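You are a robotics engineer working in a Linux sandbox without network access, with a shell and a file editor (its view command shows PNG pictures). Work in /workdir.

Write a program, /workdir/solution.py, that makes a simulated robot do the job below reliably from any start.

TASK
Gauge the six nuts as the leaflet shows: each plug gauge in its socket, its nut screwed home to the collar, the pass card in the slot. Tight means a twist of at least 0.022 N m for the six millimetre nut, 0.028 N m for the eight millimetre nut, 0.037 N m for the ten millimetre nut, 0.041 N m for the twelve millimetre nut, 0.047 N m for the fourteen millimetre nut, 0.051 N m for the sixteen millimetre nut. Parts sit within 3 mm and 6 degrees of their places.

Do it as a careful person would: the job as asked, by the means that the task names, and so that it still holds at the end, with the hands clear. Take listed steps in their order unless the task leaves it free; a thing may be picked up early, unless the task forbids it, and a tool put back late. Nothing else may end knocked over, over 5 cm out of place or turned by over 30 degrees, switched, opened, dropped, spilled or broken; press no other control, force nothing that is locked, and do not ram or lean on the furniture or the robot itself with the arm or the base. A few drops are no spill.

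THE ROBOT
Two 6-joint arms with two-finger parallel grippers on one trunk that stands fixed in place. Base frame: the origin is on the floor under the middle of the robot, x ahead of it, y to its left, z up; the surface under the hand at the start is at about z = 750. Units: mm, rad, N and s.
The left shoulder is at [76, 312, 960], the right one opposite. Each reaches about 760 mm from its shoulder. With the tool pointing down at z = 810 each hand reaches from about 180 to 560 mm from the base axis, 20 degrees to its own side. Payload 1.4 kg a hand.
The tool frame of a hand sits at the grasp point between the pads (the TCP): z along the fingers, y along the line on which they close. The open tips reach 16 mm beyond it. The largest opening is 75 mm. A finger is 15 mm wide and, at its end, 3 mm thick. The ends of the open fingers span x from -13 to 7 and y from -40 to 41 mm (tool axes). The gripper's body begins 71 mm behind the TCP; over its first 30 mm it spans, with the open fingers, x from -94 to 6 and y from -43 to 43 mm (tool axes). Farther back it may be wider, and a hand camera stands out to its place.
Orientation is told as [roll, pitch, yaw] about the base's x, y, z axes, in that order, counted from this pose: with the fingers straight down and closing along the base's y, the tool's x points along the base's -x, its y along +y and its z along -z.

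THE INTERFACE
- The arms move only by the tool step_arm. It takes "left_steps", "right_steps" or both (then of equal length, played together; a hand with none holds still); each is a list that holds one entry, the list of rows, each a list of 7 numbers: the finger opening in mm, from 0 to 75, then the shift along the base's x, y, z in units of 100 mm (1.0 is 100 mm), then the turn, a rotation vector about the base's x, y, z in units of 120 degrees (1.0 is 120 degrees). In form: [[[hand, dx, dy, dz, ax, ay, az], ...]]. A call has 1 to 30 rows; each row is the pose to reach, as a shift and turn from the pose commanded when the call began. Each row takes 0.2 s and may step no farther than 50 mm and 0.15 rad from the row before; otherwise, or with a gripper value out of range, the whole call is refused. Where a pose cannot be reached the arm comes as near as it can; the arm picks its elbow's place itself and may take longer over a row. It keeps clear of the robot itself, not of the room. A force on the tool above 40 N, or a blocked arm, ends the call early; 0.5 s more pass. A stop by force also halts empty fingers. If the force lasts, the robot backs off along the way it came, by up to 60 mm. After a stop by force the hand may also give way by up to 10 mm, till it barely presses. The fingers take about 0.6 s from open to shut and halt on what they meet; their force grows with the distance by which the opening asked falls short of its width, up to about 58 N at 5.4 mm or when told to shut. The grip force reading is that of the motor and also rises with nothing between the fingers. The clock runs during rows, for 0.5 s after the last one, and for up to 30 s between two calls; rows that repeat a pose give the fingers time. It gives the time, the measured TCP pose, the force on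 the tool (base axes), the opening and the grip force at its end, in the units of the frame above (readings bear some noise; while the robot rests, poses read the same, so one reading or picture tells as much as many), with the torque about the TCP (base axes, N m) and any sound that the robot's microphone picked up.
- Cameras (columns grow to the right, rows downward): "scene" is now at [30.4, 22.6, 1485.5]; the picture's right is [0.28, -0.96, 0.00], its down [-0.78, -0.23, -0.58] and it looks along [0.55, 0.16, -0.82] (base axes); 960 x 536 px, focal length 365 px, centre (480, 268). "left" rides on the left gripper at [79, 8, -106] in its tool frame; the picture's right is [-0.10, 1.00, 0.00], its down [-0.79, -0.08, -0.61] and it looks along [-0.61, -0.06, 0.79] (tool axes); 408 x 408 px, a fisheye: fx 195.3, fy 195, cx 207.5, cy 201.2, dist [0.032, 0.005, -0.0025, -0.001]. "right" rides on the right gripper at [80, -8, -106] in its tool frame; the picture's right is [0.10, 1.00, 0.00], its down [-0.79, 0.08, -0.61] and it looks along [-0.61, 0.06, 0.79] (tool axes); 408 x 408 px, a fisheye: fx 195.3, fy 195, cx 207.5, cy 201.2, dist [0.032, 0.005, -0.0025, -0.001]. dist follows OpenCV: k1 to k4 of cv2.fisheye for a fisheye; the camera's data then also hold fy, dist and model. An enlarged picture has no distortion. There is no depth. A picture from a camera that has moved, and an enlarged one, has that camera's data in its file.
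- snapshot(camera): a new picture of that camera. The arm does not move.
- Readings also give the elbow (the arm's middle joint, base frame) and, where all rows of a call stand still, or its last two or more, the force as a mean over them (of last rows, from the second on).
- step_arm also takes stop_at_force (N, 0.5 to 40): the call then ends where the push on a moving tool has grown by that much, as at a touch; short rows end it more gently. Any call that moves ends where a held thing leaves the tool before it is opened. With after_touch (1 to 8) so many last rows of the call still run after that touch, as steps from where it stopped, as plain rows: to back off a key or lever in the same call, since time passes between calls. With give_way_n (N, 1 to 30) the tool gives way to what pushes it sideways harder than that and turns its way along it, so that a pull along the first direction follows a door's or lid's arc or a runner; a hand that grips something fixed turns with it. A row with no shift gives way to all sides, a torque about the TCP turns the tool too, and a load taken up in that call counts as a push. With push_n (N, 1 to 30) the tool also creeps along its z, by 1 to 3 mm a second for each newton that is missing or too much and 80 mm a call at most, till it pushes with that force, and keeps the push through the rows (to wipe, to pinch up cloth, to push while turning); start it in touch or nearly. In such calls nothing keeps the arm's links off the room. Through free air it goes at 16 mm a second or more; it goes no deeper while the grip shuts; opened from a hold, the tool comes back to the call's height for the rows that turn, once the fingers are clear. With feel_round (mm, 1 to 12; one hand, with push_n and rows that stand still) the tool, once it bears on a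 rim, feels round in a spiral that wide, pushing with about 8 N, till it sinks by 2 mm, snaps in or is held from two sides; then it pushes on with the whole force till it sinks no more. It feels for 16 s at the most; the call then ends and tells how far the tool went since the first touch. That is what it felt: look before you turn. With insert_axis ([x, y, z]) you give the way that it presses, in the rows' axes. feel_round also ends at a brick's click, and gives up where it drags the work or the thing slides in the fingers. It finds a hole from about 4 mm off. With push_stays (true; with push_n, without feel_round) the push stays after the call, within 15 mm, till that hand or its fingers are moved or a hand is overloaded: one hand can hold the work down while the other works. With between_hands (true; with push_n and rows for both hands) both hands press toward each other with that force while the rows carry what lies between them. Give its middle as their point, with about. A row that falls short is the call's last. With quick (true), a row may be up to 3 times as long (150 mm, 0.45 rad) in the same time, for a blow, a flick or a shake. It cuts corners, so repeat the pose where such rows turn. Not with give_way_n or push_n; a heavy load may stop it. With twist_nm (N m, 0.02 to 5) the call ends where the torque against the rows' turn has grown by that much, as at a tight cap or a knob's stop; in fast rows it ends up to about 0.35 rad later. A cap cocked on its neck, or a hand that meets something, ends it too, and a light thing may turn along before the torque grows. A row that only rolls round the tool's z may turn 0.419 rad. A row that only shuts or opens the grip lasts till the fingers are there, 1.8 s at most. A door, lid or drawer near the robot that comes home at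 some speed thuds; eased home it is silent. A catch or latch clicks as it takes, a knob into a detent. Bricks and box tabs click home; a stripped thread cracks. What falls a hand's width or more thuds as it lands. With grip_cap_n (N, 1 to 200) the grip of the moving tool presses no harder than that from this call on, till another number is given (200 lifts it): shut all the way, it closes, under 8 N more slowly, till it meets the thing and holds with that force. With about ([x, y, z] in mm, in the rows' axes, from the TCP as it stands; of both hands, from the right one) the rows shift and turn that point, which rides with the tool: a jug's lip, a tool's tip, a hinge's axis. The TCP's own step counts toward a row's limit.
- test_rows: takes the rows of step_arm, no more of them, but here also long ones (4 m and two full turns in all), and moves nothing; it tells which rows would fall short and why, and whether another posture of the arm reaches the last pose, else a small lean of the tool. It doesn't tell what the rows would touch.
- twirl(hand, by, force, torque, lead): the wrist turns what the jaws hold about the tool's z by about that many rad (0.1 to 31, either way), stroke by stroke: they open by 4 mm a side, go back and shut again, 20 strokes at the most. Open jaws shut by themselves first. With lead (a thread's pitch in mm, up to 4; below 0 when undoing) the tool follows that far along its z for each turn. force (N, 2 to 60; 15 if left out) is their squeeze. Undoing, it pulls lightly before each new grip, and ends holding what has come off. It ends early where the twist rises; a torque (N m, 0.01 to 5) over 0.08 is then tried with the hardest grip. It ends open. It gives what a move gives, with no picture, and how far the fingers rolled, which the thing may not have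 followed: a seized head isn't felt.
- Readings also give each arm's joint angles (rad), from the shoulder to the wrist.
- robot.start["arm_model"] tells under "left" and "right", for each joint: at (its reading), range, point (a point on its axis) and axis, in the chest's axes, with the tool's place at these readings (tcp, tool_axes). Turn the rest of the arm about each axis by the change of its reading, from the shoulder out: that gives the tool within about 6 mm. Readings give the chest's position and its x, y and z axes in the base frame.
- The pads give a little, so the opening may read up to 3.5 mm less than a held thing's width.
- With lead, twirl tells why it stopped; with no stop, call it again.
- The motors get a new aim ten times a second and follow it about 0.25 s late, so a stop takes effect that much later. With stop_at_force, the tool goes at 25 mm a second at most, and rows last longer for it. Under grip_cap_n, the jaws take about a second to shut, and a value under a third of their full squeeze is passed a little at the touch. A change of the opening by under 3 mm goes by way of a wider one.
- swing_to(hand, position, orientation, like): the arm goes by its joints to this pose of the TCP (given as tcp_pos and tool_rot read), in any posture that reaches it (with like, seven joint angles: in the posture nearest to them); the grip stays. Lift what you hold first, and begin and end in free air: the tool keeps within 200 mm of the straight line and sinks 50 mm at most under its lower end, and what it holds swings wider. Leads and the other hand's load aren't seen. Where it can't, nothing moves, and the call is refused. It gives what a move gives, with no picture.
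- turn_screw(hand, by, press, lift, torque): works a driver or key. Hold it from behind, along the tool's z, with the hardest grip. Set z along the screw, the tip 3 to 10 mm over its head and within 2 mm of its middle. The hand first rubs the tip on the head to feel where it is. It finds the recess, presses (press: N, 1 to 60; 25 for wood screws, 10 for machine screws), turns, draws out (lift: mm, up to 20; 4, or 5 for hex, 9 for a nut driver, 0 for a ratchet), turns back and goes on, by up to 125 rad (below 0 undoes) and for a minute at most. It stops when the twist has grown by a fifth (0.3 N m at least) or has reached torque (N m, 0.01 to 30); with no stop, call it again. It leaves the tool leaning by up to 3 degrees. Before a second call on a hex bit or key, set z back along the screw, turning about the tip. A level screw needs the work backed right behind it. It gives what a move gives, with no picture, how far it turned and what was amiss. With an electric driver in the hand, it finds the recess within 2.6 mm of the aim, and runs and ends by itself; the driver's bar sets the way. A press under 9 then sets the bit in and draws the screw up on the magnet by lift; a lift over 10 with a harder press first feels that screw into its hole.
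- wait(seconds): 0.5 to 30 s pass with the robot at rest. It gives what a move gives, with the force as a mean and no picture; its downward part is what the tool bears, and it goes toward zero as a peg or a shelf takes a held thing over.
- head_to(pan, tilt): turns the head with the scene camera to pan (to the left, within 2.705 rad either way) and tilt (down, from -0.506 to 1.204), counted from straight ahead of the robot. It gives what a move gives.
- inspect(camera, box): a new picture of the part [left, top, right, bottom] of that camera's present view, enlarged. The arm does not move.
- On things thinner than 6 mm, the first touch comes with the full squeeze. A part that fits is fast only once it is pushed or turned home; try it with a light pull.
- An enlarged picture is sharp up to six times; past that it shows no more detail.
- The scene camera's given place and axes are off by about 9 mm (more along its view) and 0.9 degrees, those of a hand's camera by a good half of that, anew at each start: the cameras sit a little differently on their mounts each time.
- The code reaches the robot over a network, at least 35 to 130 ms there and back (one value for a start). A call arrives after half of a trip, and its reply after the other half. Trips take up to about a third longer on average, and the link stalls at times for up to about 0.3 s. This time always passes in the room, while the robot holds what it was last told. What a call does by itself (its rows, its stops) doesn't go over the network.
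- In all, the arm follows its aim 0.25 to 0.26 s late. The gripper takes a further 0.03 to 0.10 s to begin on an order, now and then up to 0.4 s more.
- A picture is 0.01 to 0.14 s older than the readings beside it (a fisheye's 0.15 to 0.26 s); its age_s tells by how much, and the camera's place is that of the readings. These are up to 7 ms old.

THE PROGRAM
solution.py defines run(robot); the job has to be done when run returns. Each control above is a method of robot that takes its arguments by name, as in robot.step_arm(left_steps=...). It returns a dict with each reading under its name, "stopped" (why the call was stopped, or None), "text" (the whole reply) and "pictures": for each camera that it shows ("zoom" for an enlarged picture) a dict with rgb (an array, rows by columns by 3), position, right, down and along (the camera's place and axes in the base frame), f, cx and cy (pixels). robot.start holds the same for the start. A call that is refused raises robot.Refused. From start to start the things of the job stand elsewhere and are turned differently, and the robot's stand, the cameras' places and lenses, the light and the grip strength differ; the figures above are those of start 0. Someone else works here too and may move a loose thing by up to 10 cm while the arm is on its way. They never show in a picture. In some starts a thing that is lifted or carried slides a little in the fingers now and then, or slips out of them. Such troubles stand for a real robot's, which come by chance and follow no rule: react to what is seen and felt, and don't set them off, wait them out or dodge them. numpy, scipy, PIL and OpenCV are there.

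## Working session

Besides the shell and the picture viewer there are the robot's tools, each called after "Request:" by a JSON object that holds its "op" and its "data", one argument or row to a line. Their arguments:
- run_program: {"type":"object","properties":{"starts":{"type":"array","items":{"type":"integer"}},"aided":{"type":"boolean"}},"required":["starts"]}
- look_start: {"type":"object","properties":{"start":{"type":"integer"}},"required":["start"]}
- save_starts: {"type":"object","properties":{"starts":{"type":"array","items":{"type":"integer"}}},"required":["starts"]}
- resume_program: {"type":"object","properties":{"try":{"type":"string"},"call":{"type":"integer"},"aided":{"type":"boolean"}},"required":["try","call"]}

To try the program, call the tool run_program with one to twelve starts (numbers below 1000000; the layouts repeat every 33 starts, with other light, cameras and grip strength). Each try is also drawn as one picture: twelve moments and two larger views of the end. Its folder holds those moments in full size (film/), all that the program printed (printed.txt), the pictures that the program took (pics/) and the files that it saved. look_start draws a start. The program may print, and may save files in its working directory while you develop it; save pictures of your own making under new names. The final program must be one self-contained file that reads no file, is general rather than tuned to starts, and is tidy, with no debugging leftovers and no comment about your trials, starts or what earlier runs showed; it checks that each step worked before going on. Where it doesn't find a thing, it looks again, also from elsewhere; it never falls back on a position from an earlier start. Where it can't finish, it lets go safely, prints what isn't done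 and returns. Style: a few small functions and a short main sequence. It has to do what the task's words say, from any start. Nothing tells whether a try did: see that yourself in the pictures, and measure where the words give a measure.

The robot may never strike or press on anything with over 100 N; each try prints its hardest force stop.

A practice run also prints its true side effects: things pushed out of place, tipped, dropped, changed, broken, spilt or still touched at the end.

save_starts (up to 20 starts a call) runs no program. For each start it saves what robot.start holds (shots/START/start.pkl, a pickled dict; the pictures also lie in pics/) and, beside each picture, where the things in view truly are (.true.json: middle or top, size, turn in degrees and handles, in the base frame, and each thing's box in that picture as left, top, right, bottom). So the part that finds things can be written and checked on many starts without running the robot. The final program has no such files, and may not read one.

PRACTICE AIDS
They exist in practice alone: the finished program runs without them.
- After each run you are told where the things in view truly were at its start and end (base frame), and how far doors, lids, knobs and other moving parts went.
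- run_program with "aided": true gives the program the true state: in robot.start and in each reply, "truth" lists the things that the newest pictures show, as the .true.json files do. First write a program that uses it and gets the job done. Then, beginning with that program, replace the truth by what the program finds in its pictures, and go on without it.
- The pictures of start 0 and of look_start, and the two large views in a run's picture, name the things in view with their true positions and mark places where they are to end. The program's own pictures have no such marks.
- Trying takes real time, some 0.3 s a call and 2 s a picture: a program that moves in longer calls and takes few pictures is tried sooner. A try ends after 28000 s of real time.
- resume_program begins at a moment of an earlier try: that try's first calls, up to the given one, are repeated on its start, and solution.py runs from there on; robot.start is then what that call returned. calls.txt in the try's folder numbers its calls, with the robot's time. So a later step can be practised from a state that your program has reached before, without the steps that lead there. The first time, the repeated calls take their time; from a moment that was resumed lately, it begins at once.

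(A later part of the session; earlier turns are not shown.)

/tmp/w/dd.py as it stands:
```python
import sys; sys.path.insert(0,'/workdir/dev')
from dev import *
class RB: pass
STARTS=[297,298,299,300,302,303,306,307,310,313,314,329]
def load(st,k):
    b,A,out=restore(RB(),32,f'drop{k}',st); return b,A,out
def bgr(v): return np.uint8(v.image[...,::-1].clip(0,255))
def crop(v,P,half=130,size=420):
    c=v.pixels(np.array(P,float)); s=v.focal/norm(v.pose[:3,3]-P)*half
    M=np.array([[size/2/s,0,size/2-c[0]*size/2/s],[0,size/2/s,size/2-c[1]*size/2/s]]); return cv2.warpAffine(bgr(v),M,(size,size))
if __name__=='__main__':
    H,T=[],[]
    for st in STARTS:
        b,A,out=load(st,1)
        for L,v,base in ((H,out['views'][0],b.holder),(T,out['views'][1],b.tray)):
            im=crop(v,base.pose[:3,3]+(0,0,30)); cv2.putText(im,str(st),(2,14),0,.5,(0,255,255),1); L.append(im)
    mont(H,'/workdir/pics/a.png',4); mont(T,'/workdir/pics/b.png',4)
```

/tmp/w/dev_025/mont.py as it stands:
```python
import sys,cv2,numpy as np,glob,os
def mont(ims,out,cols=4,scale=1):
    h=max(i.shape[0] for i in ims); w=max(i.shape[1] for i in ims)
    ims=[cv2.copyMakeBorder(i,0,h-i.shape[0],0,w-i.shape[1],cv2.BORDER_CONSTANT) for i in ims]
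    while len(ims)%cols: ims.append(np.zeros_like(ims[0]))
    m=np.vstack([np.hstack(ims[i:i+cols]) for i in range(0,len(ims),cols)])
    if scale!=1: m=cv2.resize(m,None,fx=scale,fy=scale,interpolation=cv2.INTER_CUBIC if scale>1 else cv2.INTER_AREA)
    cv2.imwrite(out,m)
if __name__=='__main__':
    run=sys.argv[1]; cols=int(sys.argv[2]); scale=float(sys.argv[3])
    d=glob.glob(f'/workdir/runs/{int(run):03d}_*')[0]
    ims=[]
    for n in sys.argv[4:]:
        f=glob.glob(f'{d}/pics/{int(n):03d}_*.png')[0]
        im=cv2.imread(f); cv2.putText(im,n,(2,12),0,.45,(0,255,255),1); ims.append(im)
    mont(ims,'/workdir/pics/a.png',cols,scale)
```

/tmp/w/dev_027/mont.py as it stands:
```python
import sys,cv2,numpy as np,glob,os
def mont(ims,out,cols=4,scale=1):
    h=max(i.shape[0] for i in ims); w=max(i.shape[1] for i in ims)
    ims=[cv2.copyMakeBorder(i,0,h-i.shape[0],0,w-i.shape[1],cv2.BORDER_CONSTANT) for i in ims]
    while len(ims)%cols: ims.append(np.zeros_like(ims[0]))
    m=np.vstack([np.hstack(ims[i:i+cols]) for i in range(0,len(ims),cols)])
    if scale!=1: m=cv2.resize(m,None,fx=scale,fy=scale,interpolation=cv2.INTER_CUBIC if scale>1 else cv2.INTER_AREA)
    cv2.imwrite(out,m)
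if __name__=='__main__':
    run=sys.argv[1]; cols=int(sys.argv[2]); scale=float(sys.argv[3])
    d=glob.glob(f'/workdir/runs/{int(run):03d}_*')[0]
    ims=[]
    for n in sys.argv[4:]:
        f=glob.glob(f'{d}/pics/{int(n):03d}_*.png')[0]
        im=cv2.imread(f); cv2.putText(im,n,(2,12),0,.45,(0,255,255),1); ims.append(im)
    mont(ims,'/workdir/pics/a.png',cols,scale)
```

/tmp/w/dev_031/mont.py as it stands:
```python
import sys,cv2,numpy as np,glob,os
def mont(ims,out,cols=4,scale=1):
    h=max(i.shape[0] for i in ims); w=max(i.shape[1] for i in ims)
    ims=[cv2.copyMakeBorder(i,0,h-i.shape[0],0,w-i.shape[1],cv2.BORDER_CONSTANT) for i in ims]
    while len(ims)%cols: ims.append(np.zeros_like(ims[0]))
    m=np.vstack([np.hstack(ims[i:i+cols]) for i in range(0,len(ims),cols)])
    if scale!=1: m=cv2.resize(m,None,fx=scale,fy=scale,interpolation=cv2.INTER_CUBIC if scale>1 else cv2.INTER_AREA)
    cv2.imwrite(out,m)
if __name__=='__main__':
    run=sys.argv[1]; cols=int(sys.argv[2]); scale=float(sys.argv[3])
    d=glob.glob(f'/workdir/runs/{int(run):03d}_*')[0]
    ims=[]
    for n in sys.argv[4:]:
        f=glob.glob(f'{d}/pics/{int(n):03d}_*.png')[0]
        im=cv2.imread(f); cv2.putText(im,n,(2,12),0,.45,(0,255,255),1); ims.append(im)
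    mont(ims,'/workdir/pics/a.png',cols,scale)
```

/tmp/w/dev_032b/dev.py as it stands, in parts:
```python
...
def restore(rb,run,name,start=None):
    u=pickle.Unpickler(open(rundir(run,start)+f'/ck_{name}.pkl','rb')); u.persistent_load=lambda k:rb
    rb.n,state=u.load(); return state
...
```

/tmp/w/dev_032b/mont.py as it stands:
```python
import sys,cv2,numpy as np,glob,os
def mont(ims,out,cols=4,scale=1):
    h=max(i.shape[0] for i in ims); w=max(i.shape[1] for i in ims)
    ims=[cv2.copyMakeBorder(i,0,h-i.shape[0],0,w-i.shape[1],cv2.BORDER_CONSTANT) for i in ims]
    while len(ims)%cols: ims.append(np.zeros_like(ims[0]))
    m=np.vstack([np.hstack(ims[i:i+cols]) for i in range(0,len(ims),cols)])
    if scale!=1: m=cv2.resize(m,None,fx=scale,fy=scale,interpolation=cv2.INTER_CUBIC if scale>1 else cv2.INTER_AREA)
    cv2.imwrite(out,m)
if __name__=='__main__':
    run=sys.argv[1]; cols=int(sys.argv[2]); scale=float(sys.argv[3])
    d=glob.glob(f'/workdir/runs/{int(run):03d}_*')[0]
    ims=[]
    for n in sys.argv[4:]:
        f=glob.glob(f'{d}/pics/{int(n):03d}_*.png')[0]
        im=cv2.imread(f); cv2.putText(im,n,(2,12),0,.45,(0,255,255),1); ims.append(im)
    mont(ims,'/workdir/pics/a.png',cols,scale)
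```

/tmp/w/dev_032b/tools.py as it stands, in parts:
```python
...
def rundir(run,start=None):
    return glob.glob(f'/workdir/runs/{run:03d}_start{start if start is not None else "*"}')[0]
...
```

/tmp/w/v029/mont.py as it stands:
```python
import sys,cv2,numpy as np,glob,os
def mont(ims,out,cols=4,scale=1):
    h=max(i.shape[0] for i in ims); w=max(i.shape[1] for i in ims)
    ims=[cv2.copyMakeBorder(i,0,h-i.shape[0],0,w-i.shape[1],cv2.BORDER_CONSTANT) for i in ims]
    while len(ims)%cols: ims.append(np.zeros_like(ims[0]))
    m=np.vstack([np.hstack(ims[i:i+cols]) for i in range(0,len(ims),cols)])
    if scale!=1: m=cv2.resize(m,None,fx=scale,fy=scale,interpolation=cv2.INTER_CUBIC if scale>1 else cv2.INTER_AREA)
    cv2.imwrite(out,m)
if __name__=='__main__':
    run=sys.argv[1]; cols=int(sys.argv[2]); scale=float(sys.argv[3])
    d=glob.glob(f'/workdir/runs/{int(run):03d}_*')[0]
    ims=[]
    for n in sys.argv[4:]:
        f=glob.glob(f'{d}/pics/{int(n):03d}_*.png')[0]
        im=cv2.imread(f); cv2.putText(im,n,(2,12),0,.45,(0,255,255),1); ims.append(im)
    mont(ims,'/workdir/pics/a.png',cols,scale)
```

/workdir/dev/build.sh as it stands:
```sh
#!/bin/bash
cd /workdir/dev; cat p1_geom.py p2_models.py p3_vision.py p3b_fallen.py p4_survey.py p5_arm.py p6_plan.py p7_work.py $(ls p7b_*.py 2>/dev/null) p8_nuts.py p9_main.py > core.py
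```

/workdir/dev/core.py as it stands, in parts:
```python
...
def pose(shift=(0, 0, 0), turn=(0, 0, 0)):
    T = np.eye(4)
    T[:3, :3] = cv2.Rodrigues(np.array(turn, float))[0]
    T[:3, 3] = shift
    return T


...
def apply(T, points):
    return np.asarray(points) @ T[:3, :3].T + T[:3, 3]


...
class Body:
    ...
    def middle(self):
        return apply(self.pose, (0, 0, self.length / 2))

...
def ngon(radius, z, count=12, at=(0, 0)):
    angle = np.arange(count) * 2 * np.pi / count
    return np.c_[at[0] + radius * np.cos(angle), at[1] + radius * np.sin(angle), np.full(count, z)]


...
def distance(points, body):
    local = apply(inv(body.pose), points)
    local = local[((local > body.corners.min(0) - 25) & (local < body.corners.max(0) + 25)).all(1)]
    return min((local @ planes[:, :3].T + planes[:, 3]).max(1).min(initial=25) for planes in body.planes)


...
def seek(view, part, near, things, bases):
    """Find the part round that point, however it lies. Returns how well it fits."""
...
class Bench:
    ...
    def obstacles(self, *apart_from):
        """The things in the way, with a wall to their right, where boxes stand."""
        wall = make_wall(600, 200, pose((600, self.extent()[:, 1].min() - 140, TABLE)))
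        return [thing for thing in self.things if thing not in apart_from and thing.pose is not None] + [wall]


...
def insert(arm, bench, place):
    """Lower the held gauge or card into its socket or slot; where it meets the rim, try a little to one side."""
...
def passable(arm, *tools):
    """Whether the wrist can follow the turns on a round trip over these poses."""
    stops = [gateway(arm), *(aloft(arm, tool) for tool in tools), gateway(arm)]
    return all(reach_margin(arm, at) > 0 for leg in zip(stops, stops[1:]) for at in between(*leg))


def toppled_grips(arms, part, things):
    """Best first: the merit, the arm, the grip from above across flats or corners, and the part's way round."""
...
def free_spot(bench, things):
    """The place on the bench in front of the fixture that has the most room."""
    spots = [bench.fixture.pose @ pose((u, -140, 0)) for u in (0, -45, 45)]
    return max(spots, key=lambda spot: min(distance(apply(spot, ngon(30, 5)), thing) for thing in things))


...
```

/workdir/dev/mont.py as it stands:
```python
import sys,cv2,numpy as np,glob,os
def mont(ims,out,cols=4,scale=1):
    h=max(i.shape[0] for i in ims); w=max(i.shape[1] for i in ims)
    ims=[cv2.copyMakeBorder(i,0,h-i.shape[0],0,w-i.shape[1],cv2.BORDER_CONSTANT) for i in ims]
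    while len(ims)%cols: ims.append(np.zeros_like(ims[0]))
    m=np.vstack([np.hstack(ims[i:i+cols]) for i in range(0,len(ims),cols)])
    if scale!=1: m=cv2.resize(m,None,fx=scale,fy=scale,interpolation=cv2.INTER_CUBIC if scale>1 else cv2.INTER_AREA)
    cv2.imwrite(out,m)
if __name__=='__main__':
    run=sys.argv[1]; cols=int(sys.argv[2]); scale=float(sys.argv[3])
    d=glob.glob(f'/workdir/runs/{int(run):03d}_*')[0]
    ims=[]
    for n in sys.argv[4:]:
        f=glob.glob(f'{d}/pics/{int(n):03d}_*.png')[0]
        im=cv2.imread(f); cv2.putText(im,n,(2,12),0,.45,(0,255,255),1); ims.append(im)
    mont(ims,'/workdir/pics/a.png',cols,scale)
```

```bash
cd /workdir/runs; for s in 300 302 314; do echo == $s; grep -h SEEK 033_start$s/dbg.txt; ls 033_start$s | grep seek | tr '\n' ' '; done; for s in 303 310; do echo == $s; grep -hE "SEEK|PLAN|FALLEN|PUT_DOWN|sight|Mishap" 033_start$s/dbg.txt | tail -42 | head -30 | cut -c1-200; done
```

```text
== 300
54   SEEK M12 gauge [495.6 167.9] q0.60 [466.7 194.3 788.4] tilt 57 true [495.0, 225.0, 772.0] yaw 46.0 tilt 115 3s
61   SEEK M12 gauge [495.6 167.9] q0.49 [513.7 171.3 805.6] tilt 55 true [495.0, 225.0, 772.0] yaw 46.0 tilt 115 3s
134   SEEK M12 gauge [495.6 167.9] q0.64 [469.7 157.7 813.6] tilt 36 true [495.0, 225.0, 772.0] yaw 45.0 tilt 115 3s
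141   SEEK M12 gauge [495.6 167.9] q0.58 [469.0 198.2 784.8] tilt 58 true [495.0, 225.0, 772.0] yaw 45.0 tilt 115 3s
206   SEEK M12 gauge [495.6 167.9] q0.65 [473.9 159.6 807.0] tilt 35 true [494.0, 225.0, 772.0] yaw 45.0 tilt 115 3s
213   SEEK M12 gauge [495.6 167.9] q0.58 [473.2 204.9 781.3] tilt 61 true [494.0, 225.0, 772.0] yaw 45.0 tilt 115 3s
279   SEEK M8 nut [342.4 -390.9] q0.83 [342.9 -394.8 765.0] tilt 0 true [361.0, -386.0, 765.0] yaw -78.0 tilt 0 3s
280   SEEK M12 gauge [495.6 167.9] q0.66 [469.6 157.8 813.6] tilt 36 true [494.0, 225.0, 772.0] yaw 44.0 tilt 115 3s
287   SEEK M12 gauge [495.6 167.9] q0.61 [431.1 97.4 813.1] tilt 32 true [494.0, 225.0, 772.0] yaw 44.0 tilt 115 4s
359   SEEK M8 nut [342.5 -390.9] q0.77 [344.8 -396.9 758.2] tilt 82 true [361.0, -386.0, 765.0] yaw -78.0 tilt 0 3s
360   SEEK M12 gauge [495.6 167.9] q0.68 [469.6 158.3 813.5] tilt 36 true [494.0, 225.0, 772.0] yaw 44.0 tilt 115 3s
367   SEEK M12 gauge [495.6 167.9] q0.60 [468.6 198.3 784.7] tilt 58 true [494.0, 225.0, 772.0] yaw 44.0 tilt 115 3s
447   SEEK M12 gauge [495.6 167.9] q0.60 [469.7 157.9 813.5] tilt 36 true [494.0, 225.0, 772.0] yaw 44.0 tilt 115 3s
454   SEEK M8 nut [342.8 -394.8] q0.88 [344.4 -393.4 761.4] tilt 4 true [361.0, -386.0, 765.0] yaw -78.0 tilt 0 2s
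455   SEEK M12 gauge [495.6 167.9] q0.46 [513.5 169.8 805.7] tilt 58 true [494.0, 225.0, 772.0] yaw 44.0 tilt 115 3s
462   SEEK M12 gauge [495.6 167.9] q0.56 [434.7 98.0 806.2] tilt 31 true [494.0, 225.0, 772.0] yaw 44.0 tilt 115 3s
469   SEEK M12 gauge [495.6 167.9] q0.72 [474.6 157.4 806.7] tilt 36 true [494.0, 225.0, 772.0] yaw 44.0 tilt 115 2s
487   SEEK M12 gauge [473.2 161.5] q0.68 [470.2 155.9 813.1] tilt 36 true [494.0, 225.0, 772.0] yaw 44.0 tilt 115 3s
v0054seek.jpg v0061seek.jpg v0134seek.jpg v0141seek.jpg v0206seek.jpg v0213seek.jpg v0279seek.jpg v0280seek.jpg v0287seek.jpg v0359seek.jpg v0360seek.jpg v0367seek.jpg v0447seek.jpg v0454seek.jpg v0455seek.jpg v0462seek.jpg v0469seek.jpg v0487seek.jpg == 302
52   SEEK M8 nut [498.7 -282.4] q0.85 [499.9 -282.8 765.9] tilt 9 true [503.0, -270.0, 765.0] yaw -98.0 tilt 0 2s
53   SEEK M10 gauge [494.1 111.7] q0.59 [509.3 82.5 782.2] tilt 91 true [526.0, 99.0, 760.0] yaw -32.0 tilt 88 2s
60   SEEK M8 nut [498.7 -282.4] q0.87 [498.0 -281.8 766.2] tilt 9 true [503.0, -270.0, 765.0] yaw -98.0 tilt 0 2s
61   SEEK M10 gauge [494.1 111.7] q0.65 [508.8 82.7 781.3] tilt 90 true [526.0, 99.0, 760.0] yaw -32.0 tilt 88 2s
127   SEEK M8 nut [497.2 -281.8] q0.81 [499.2 -282.4 765.4] tilt 6 true [503.0, -270.0, 765.0] yaw -98.0 tilt 0 2s
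128   SEEK M10 gauge [494.1 111.7] q0.62 [511.8 84.0 778.1] tilt 93 true [526.0, 99.0, 760.0] yaw -39.0 tilt 89 3s
135   SEEK M14 nut [505.0 -327.4] q0.83 [503.4 -326.9 774.0] tilt 0 true [509.0, -314.0, 774.0] yaw -100.0 tilt 0 2s
136   SEEK M10 gauge [494.1 111.7] q0.61 [508.6 82.7 781.2] tilt 91 true [526.0, 99.0, 760.0] yaw -39.0 tilt 89 3s
211   SEEK M14 nut [503.4 -326.8] q0.83 [505.0 -327.4 774.0] tilt 0 true [509.0, -314.0, 774.0] yaw -100.0 tilt 0 2s
212   SEEK M8 nut [497.2 -281.9] q0.79 [498.8 -282.2 765.1] tilt 4 true [503.0, -270.0, 765.0] yaw -98.0 tilt 0 2s
213   SEEK M10 gauge [494.1 111.7] q0.59 [502.2 79.2 782.7] tilt 91 true [526.0, 100.0, 760.0] yaw -49.0 tilt 89 3s
220   SEEK M8 nut [498.6 -282.4] q0.87 [498.1 -281.9 766.3] tilt 10 true [503.0, -270.0, 765.0] yaw -98.0 tilt 0 2s
221   SEEK M10 gauge [494.1 111.7] q0.68 [515.2 85.7 778.8] tilt 82 true [526.0, 100.0, 760.0] yaw -49.0 tilt 89 3s
287   SEEK M8 nut [497.1 -281.8] q0.83 [498.6 -282.5 765.0] tilt 0 true [503.0, -270.0, 765.0] yaw -98.0 tilt 0 2s
288   SEEK M10 gauge [494.1 111.7] q0.58 [502.5 79.3 782.0] tilt 92 true [526.0, 100.0, 760.0] yaw -53.0 tilt 89 4s
295   SEEK M10 gauge [494.1 111.7] q0.66 [509.1 83.8 779.4] tilt 90 true [526.0, 100.0, 760.0] yaw -53.0 tilt 89 4s
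362   SEEK M8 nut [497.2 -281.7] q0.84 [498.8 -282.1 765.3] tilt 4 true [503.0, -270.0, 765.0] yaw -98.0 tilt 0 3s
363   SEEK M10 gauge [494.1 111.7] q0.60 [496.1 75.9 781.0] tilt 90 true [526.0, 100.0, 760.0] yaw -54.0 tilt 89 4s
370   SEEK M8 nut [498.7 -282.4] q0.81 [497.5 -281.5 765.3] tilt 4 true [503.0, -270.0, 765.0] yaw -98.0 tilt 0 3s
371   SEEK M10 gauge [494.1 111.7] q0.70 [508.9 83.6 779.6] tilt 90 true [526.0, 100.0, 760.0] yaw -54.0 tilt 89 4s
436   SEEK M10 gauge [494.1 111.7] q0.66 [511.3 83.8 777.5] tilt 90 true [526.0, 100.0, 759.0] yaw -60.0 tilt 89 3s
443   SEEK M10 gauge [494.1 111.7] q0.70 [508.9 83.8 779.4] tilt 90 true [526.0, 100.0, 759.0] yaw -60.0 tilt 89 3s
450   SEEK M14 nut [503.5 -326.7] q0.83 [503.4 -326.8 774.0] tilt 0 true [509.0, -314.0, 774.0] yaw -100.0 tilt 0 2s
451   SEEK M10 gauge [494.1 111.7] q0.73 [508.9 83.8 779.4] tilt 90 true [526.0, 100.0, 759.0] yaw -60.0 tilt 89 3s
458   SEEK M8 nut [497.1 -281.9] q0.82 [500.5 -282.8 765.0] tilt 0 true [503.0, -270.0, 765.0] yaw -98.0 tilt 0 2s
459   SEEK M10 gauge [508.9 83.8] q0.60 [502.7 79.1 783.6] tilt 92 true [526.0, 100.0, 759.0] yaw -60.0 tilt 89 3s
466   SEEK M8 nut [500.4 -282.8] q0.83 [501.5 -283.2 763.0] tilt 2 true [503.0, -270.0, 765.0] yaw -98.0 tilt 0 2s
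467   SEEK M10 gauge [508.9 83.8] q0.61 [502.7 79.1 783.6] tilt 92 true [526.0, 100.0, 759.0] yaw -60.0 tilt 89 3s
v0052seek.jpg v0053seek.jpg v0060seek.jpg v0061seek.jpg v0127seek.jpg v0128seek.jpg v0135seek.jpg v0136seek.jpg v0211seek.jpg v0212seek.jpg v0213seek.jpg v0220seek.jpg v0221seek.jpg v0287seek.jpg v0288seek.jpg v0295seek.jpg v0362seek.jpg v0363seek.jpg v0370seek.jpg v0371seek.jpg v0436seek.jpg v0443seek.jpg v0450seek.jpg v0451seek.jpg v0458seek.jpg v0459seek.jpg v0466seek.jpg v0467seek.jpg == 314
56   SEEK M12 gauge [602.6 136.7] q0.65 [609.8 164.9 787.1] tilt 53 true [621.0, 163.0, 777.0] yaw 138.0 tilt 125 3s
63   SEEK M12 gauge [602.6 136.7] q0.61 [506.2 89.0 778.1] tilt 90 true [621.0, 163.0, 777.0] yaw 138.0 tilt 125 3s
146   SEEK M12 gauge [602.6 136.7] q0.67 [609.6 164.9 787.2] tilt 53 true [621.0, 163.0, 777.0] yaw 138.0 tilt 125 3s
153   SEEK M12 gauge [602.6 136.7] q0.67 [613.4 165.4 785.4] tilt 53 true [621.0, 163.0, 777.0] yaw 138.0 tilt 125 3s
215   SEEK M12 gauge [602.6 136.7] q0.63 [613.4 168.9 783.6] tilt 54 true [621.0, 163.0, 776.0] yaw 138.0 tilt 124 3s
222   SEEK M12 gauge [602.6 136.7] q0.66 [608.3 161.9 789.6] tilt 56 true [621.0, 163.0, 776.0] yaw 138.0 tilt 124 3s
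295   SEEK M12 gauge [602.6 136.7] q0.67 [609.7 165.3 786.6] tilt 54 true [621.0, 163.0, 776.0] yaw 138.0 tilt 124 4s
302   SEEK M12 gauge [602.6 136.7] q0.69 [607.8 161.8 790.0] tilt 56 true [621.0, 163.0, 776.0] yaw 138.0 tilt 124 4s
371   SEEK M12 gauge [602.6 136.7] q0.67 [608.2 163.3 787.7] tilt 56 true [621.0, 163.0, 776.0] yaw 138.0 tilt 124 3s
378   SEEK M12 gauge [602.6 136.7] q0.65 [603.4 160.3 795.2] tilt 56 true [621.0, 163.0, 776.0] yaw 138.0 tilt 124 3s
445   SEEK M12 gauge [602.6 136.7] q0.66 [608.1 163.4 787.6] tilt 56 true [621.0, 163.0, 776.0] yaw 138.0 tilt 124 3s
452   SEEK M12 gauge [602.6 136.7] q0.67 [615.1 166.6 782.7] tilt 53 true [621.0, 163.0, 776.0] yaw 138.0 tilt 124 3s
459   SEEK M12 gauge [602.6 136.7] q0.68 [615.2 167.6 782.9] tilt 54 true [621.0, 163.0, 776.0] yaw 138.0 tilt 124 3s
466   SEEK M12 gauge [602.6 136.7] q0.67 [609.6 166.3 784.7] tilt 54 true [621.0, 163.0, 776.0] yaw 138.0 tilt 124 3s
473   SEEK M12 gauge [602.6 136.7] q0.68 [609.6 166.3 784.6] tilt 54 true [621.0, 163.0, 776.0] yaw 138.0 tilt 124 3s
v0056seek.jpg v0063seek.jpg v0146seek.jpg v0153seek.jpg v0215seek.jpg v0222seek.jpg v0295seek.jpg v0302seek.jpg v0371seek.jpg v0378seek.jpg v0445seek.jpg v0452seek.jpg v0459seek.jpg v0466seek.jpg v0473seek.jpg == 303
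211   sight r tray [0.6 -0.8 0.4 -0.2 0.0 0.0] q0.91 n152
211     REFIT_FALLEN M6 nut q0.84 [-0.1 0.1 -0.0 0.4 0.3 -0.0] [443.1 -392.8 758.0] tilt 90 true [430.0, -397.0, 758.0] yaw 165.0 tilt 90
225   sight r None [0.0 -0.2 -0.0 -0.0 0.0 -0.0] None
240 PUT_DOWN M6 nut wanted [404.1 -135.8 755.0] [404.3 -134.7 758.0] tilt 90 true [398.0, -139.0, 755.0] yaw -94.0 tilt 90
255   SEEK M6 nut [404.3 -134.7] q0.97 [404.2 -135.1 755.0] tilt 90 true [398.0, -139.0, 755.0] yaw -94.0 tilt 90 2s
255    review M6 nut FALLEN [404.2 -135.1 755.0] tilt 90 true [398.0, -139.0, 755.0] yaw -94.0 tilt 90
256 PLAN M6 nut right lean 45 h 15 calls 1 t 357.0 target up 1.0 down 0.71
260   sight r fixture [0.7 -0.7 1.1 0.3 0.4 -0.3] q0.86 n425
260     REFIT_FALLEN M6 nut q0.75 [-0.1 0.2 -0.5 -0.2 -0.1 -0.0] [404.8 -134.8 755.0] tilt 90 true [398.0, -139.0, 755.0] yaw -94.0 tilt 90
265   sight r fixture [13.5 0.7 9.9 -0.8 -8.4 1.1] q0.44 n339
265     REFIT_FALLEN M6 nut q0.31 [0.8 -0.7 -0.5 -7.6 -4.4 0.0] [405.4 -134.4 755.3] tilt 90 true [398.0, -139.0, 755.0] yaw -94.0 tilt 90
265 Mishap: the M6 nut is not where it was
284   SEEK M6 nut [405.4 -134.4] q0.95 [402.2 -136.8 755.0] tilt 90 true [398.0, -139.0, 755.0] yaw -94.0 tilt 90 2s
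284    review M6 nut FALLEN [402.2 -136.8 755.0] tilt 90 true [398.0, -139.0, 755.0] yaw -94.0 tilt 90
285 PLAN M6 nut right lean 45 h 15 calls 1 t 396.5 target up 1.0 down 0.71
289   sight r fixture [-24.3 -0.0 -4.7 -0.2 5.8 -0.0] q0.52 n478
289     REFIT_FALLEN M6 nut q0.60 [-0.9 1.6 -3.0 0.0 0.0 0.0] [405.3 -135.0 755.0] tilt 90 true [398.0, -139.0, 755.0] yaw -94.0 tilt 90
294   sight r fixture [14.0 5.7 15.8 -1.0 -7.0 -0.5] q0.27 n260
294     REFIT_FALLEN M6 nut q0.22 [1.1 -1.5 16.4 -0.1 -0.1 0.0] [388.8 -136.3 755.2] tilt 90 true [398.0, -139.0, 755.0] yaw -94.0 tilt 90
294 Mishap: the M6 nut is not where it was
309   SEEK M6 nut [388.8 -136.3] q0.91 [402.2 -136.8 755.0] tilt 90 true [398.0, -139.0, 755.0] yaw -94.0 tilt 90 3s
309    review M6 nut FALLEN [402.2 -136.8 755.0] tilt 90 true [398.0, -139.0, 755.0] yaw -94.0 tilt 90
310 PLAN M6 nut right lean 45 h 15 calls 1 t 448.9 target up 1.0 down 0.71
314   sight r fixture [-22.4 -5.1 -6.3 0.2 5.8 0.9] q0.54 n461
314     REFIT_FALLEN M6 nut q0.59 [-0.9 1.6 -3.2 0.2 0.1 -0.0] [405.4 -135.1 755.0] tilt 90 true [398.0, -139.0, 755.0] yaw -94.0 tilt 90
319   sight r fixture [20.3 10.8 10.3 0.0 -6.6 -0.3] q0.27 n260
319     REFIT_FALLEN M6 nut q0.25 [2.4 -2.9 -6.4 -7.2 -4.2 -0.0] [411.9 -137.6 755.6] tilt 90 true [398.0, -139.0, 755.0] yaw -94.0 tilt 90
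319 Mishap: the M6 nut is not where it was
338   SEEK M6 nut [411.9 -137.6] q0.96 [405.2 -133.1 755.0] tilt 90 true [398.0, -139.0, 755.0] yaw -94.0 tilt 90 3s
338    review M6 nut FALLEN [405.2 -133.1 755.0] tilt 90 true [398.0, -139.0, 755.0] yaw -94.0 tilt 90
== 310
283   sight r None [0.0 -0.1 0.1 0.0 0.0 -0.0] None
299 PUT_DOWN M6 nut wanted [348.7 7.4 755.0] [348.1 6.3 753.7] tilt 90 true [348.0, 7.0, 755.0] yaw -89.0 tilt 90
318   SEEK M6 nut [348.1 6.3] q0.86 [349.0 4.9 755.0] tilt 90 true [348.0, 7.0, 755.0] yaw -89.0 tilt 90 3s
318    review M6 nut FALLEN [349.0 4.9 755.0] tilt 90 true [348.0, 7.0, 755.0] yaw -89.0 tilt 90
319 PLAN M6 nut left lean 45 h 15 calls 1 t 308.4 target up 1.0 down 0.71
323   sight l fixture [-3.0 1.1 -1.0 0.4 0.6 0.2] q0.86 n455
323     REFIT_FALLEN M6 nut q0.63 [-0.1 0.1 0.4 0.1 0.0 -0.0] [348.6 5.0 755.0] tilt 90 true [348.0, 7.0, 755.0] yaw -89.0 tilt 90
329   sight l fixture [12.2 8.3 10.4 0.1 -6.9 -0.0] q0.49 n302
329     REFIT_FALLEN M6 nut q0.21 [0.4 -0.3 2.6 -3.2 -1.8 0.0] [346.0 5.0 755.3] tilt 90 true [348.0, 7.0, 755.0] yaw -89.0 tilt 90
329 Mishap: the M6 nut is not where it was
344   SEEK M6 nut [346.0 5.0] q0.89 [348.1 5.3 755.0] tilt 90 true [348.0, 7.0, 755.0] yaw -89.0 tilt 90 3s
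344    review M6 nut FALLEN [348.1 5.3 755.0] tilt 90 true [348.0, 7.0, 755.0] yaw -89.0 tilt 90
345 PLAN M6 nut left lean 45 h 15 calls 1 t 480.1 target up 1.0 down 0.71
349   sight l fixture [-16.7 -3.7 -3.6 0.6 4.9 -0.9] q0.63 n450
349     REFIT_FALLEN M6 nut q0.61 [-0.1 0.2 -0.1 0.5 0.3 0.0] [348.2 5.4 755.0] tilt 90 true [348.0, 7.0, 755.0] yaw -89.0 tilt 90
354   sight l fixture [17.8 11.8 6.0 0.8 -6.7 1.4] q0.48 n279
354     REFIT_FALLEN M6 nut q0.44 [-0.7 -0.7 -0.2 -6.5 6.2 -11.0] [348.5 5.5 755.4] tilt 81 true [348.0, 7.0, 755.0] yaw -89.0 tilt 90
354 Mishap: the M6 nut is not where it was
369   SEEK M6 nut [348.5 5.5] q0.87 [348.3 5.3 755.0] tilt 90 true [348.0, 7.0, 755.0] yaw -89.0 tilt 90 2s
369    review M6 nut FALLEN [348.3 5.3 755.0] tilt 90 true [348.0, 7.0, 755.0] yaw -89.0 tilt 90
370 PLAN M6 nut left lean 45 h 15 calls 1 t 521.8 target up 1.0 down 0.71
374   sight l fixture [-24.1 -6.6 1.2 -0.1 6.2 -1.9] q0.52 n460
374     REFIT_FALLEN M6 nut q0.57 [-0.1 0.2 -1.7 -0.6 -0.4 0.0] [350.1 5.6 755.0] tilt 90 true [348.0, 7.0, 755.0] yaw -89.0 tilt 90
380   sight l fixture [24.0 2.5 -0.7 -0.3 -6.4 1.3] q0.41 n282
380     REFIT_FALLEN M6 nut q0.45 [2.8 1.4 4.3 -2.4 10.1 0.9] [345.9 5.0 759.7] tilt 80 true [348.0, 7.0, 755.0] yaw -89.0 tilt 90
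380 Mishap: the M6 nut is not where it was
395   SEEK M6 nut [345.9 5.0] q0.91 [349.8 4.6 755.0] tilt 90 true [348.0, 7.0, 755.0] yaw -89.0 tilt 90 2s
395    review M6 nut FALLEN [349.8 4.6 755.0] tilt 90 true [348.0, 7.0, 755.0] yaw -89.0 tilt 90
396 PLAN M6 nut left lean 45 h 15 calls 1 t 564.9 target up 1.0 down 0.71
400   sight l fixture [-28.5 -0.3 8.2 0.0 6.1 -1.6] q0.52 n482
```

```bash
cd /workdir/runs; python3 - <<'EOF'
import sys; sys.path.insert(0,'/workdir/dev')
from mont import mont
import glob,cv2
L=[]
for s in (298,300,302,314):
    F=sorted(glob.glob(f'033_start{s}/v*seek.jpg'))
    for f in (F[0],F[-1]):
        im=cv2.imread(f)[::-1,::-1].copy(); im=cv2.resize(im,None,fx=480/im.shape[1],fy=480/im.shape[1],interpolation=cv2.INTER_AREA); cv2.putText(im,str(s),(2,14),0,.5,(0,255,255),1); L.append(im)
mont(L,'/workdir/pics/a.png',4)
EOF
```

```text
(no output)
```

View /workdir/pics/a.png

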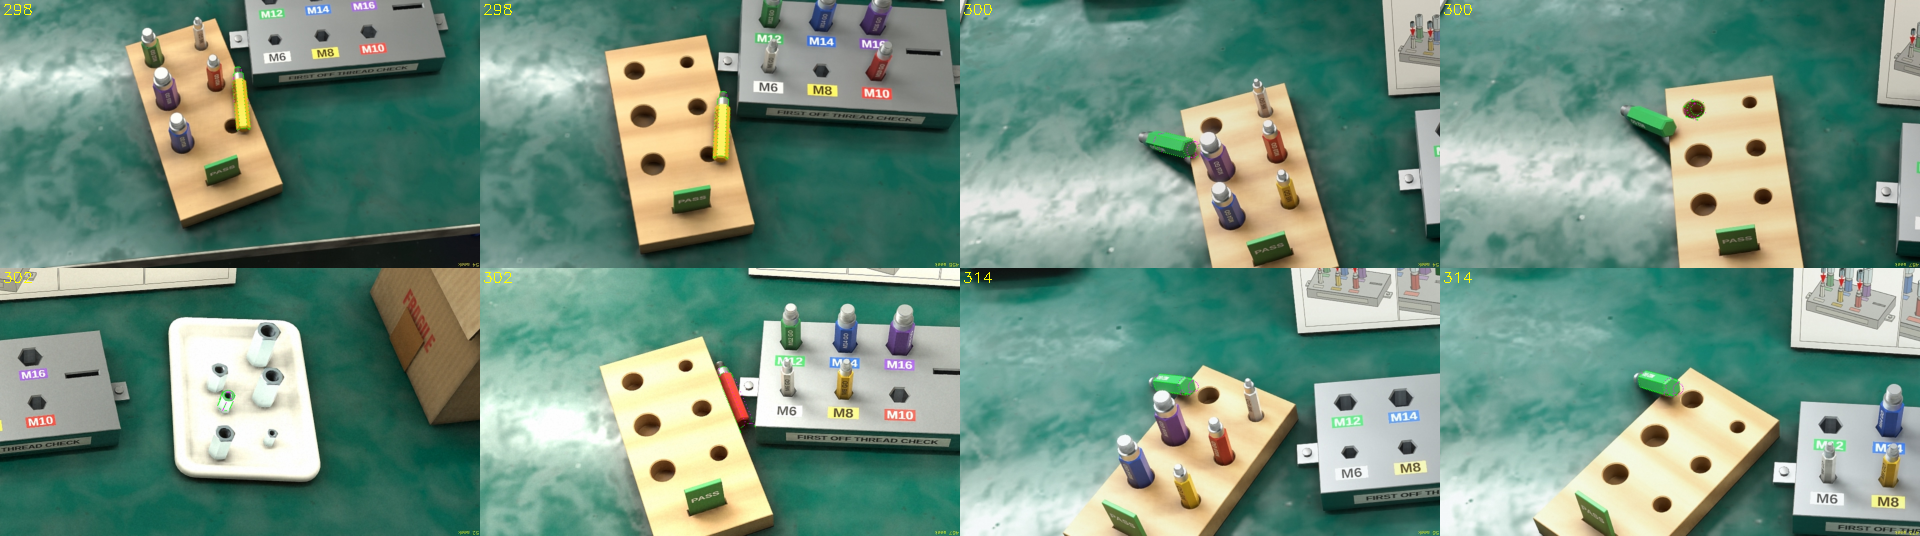

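```bash
cd /tmp/w; grep -hE "SEEK" /workdir/runs/033_start298/dbg.txt | head -4; cat > d1.py <<'EOF'
from dd import *
def last(run,st,k=-1):
    tags=sorted([os.path.basename(f)[3:-4] for f in glob.glob(rundir(run,st)+'/ck_review*.pkl')],key=lambda t:int(t[6:]))
    return restore(RB(),run,tags[k],st)
if __name__=='__main__':
  for st in (298,297,306,307):
    b,A=last(33,st)
    for part in b.fallen:
        things=b.obstacles(part); G=toppled_grips(A,part,things)
        print(st,part.name,part.middle(),part.pose[:3,2],len(G),[(round(g[0],1),g[1].name) for g in G[:3]])
        print('  without nuts',len(toppled_grips(A,part,[t for t in things if 'nut' not in t.name])), 'nothing',len(toppled_grips(A,part,things[-1:])))
        spot=free_spot(b,things); print('  spot',spot[:3,3],[(t.name,round(distance(apply(spot,ngon(30,5)),t))) for t in b.bases])
        for m,a,g,s in G[:3]: print('   passable',passable(a,s@g))
EOF
python3 d1.py
```

```text
54   SEEK M8 gauge [364.6 -14.4] q0.87 [392.9 -26.7 783.0] tilt 88 true [394.0, -14.0, 782.0] yaw 90.0 tilt 90 3s
61   SEEK M8 nut [395.8 -380.7] q0.87 [395.3 -378.7 765.0] tilt 0 true [403.0, -368.0, 765.0] yaw -177.0 tilt 0 2s
62   SEEK M8 gauge [392.9 -26.7] q0.89 [393.1 -25.2 782.9] tilt 88 true [394.0, -14.0, 782.0] yaw 90.0 tilt 90 3s
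128   SEEK M8 gauge [393.1 -25.2] q0.92 [394.3 -26.8 782.5] tilt 92 true [394.0, -14.0, 782.0] yaw 90.0 tilt 90 3s
298 M8 gauge [394.67 -28.3  782.71] [ 1.   -0.02 -0.03] 71 [(np.float64(11.7), 'right'), (np.float64(11.6), 'left'), (np.float64(11.6), 'right')]
  without nuts 71 nothing 169
  spot [ 345.29 -151.54  750.  ] [('fixture', 25), ('holder', 25), ('tray', 25)]
   passable True
   passable True
   passable True
297 M14 nut [ 519.79 -273.71  764.  ] [0.86 0.5  0.  ] 0 []
  without nuts 48 nothing 48
  spot [340.54  10.82 750.  ] [('fixture', 25), ('holder', 25), ('tray', 25)]
297 M6 nut [ 440.24 -295.51  762.18] [-0.03 -0.01  1.  ] 80 [(np.float64(14.9), 'right'), (np.float64(14.7), 'right'), (np.float64(14.7), 'right')]
  without nuts 113 nothing 166
  spot [340.54  10.82 750.  ] [('fixture', 25), ('holder', 25), ('tray', 25)]
   passable True
   passable True
   passable True
306 M16 nut [ 489.17 -237.68  765.  ] [ 0.6 -0.8  0. ] 0 []
  without nuts 114 nothing 126
  spot [387.19   5.98 750.  ] [('fixture', 25), ('holder', 25), ('tray', 25)]
307 M8 nut [ 554.34 -385.15  759.5 ] [-0.21  0.98  0.  ] 0 []
  without nuts 94 nothing 141
  spot [ 387.43 -132.4   750.  ] [('fixture', 25), ('holder', 25), ('tray', 25)]
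307 M6 nut [ 528.87 -428.81  762.44] [-0.  0.  1.] 6 [(np.float64(8.2), 'right'), (np.float64(7.9), 'right'), (np.float64(7.0), 'right')]
  without nuts 44 nothing 107
  spot [ 387.43 -132.4   750.  ] [('fixture', 25), ('holder', 25), ('tray', 25)]
   passable True
   passable True
   passable True
```

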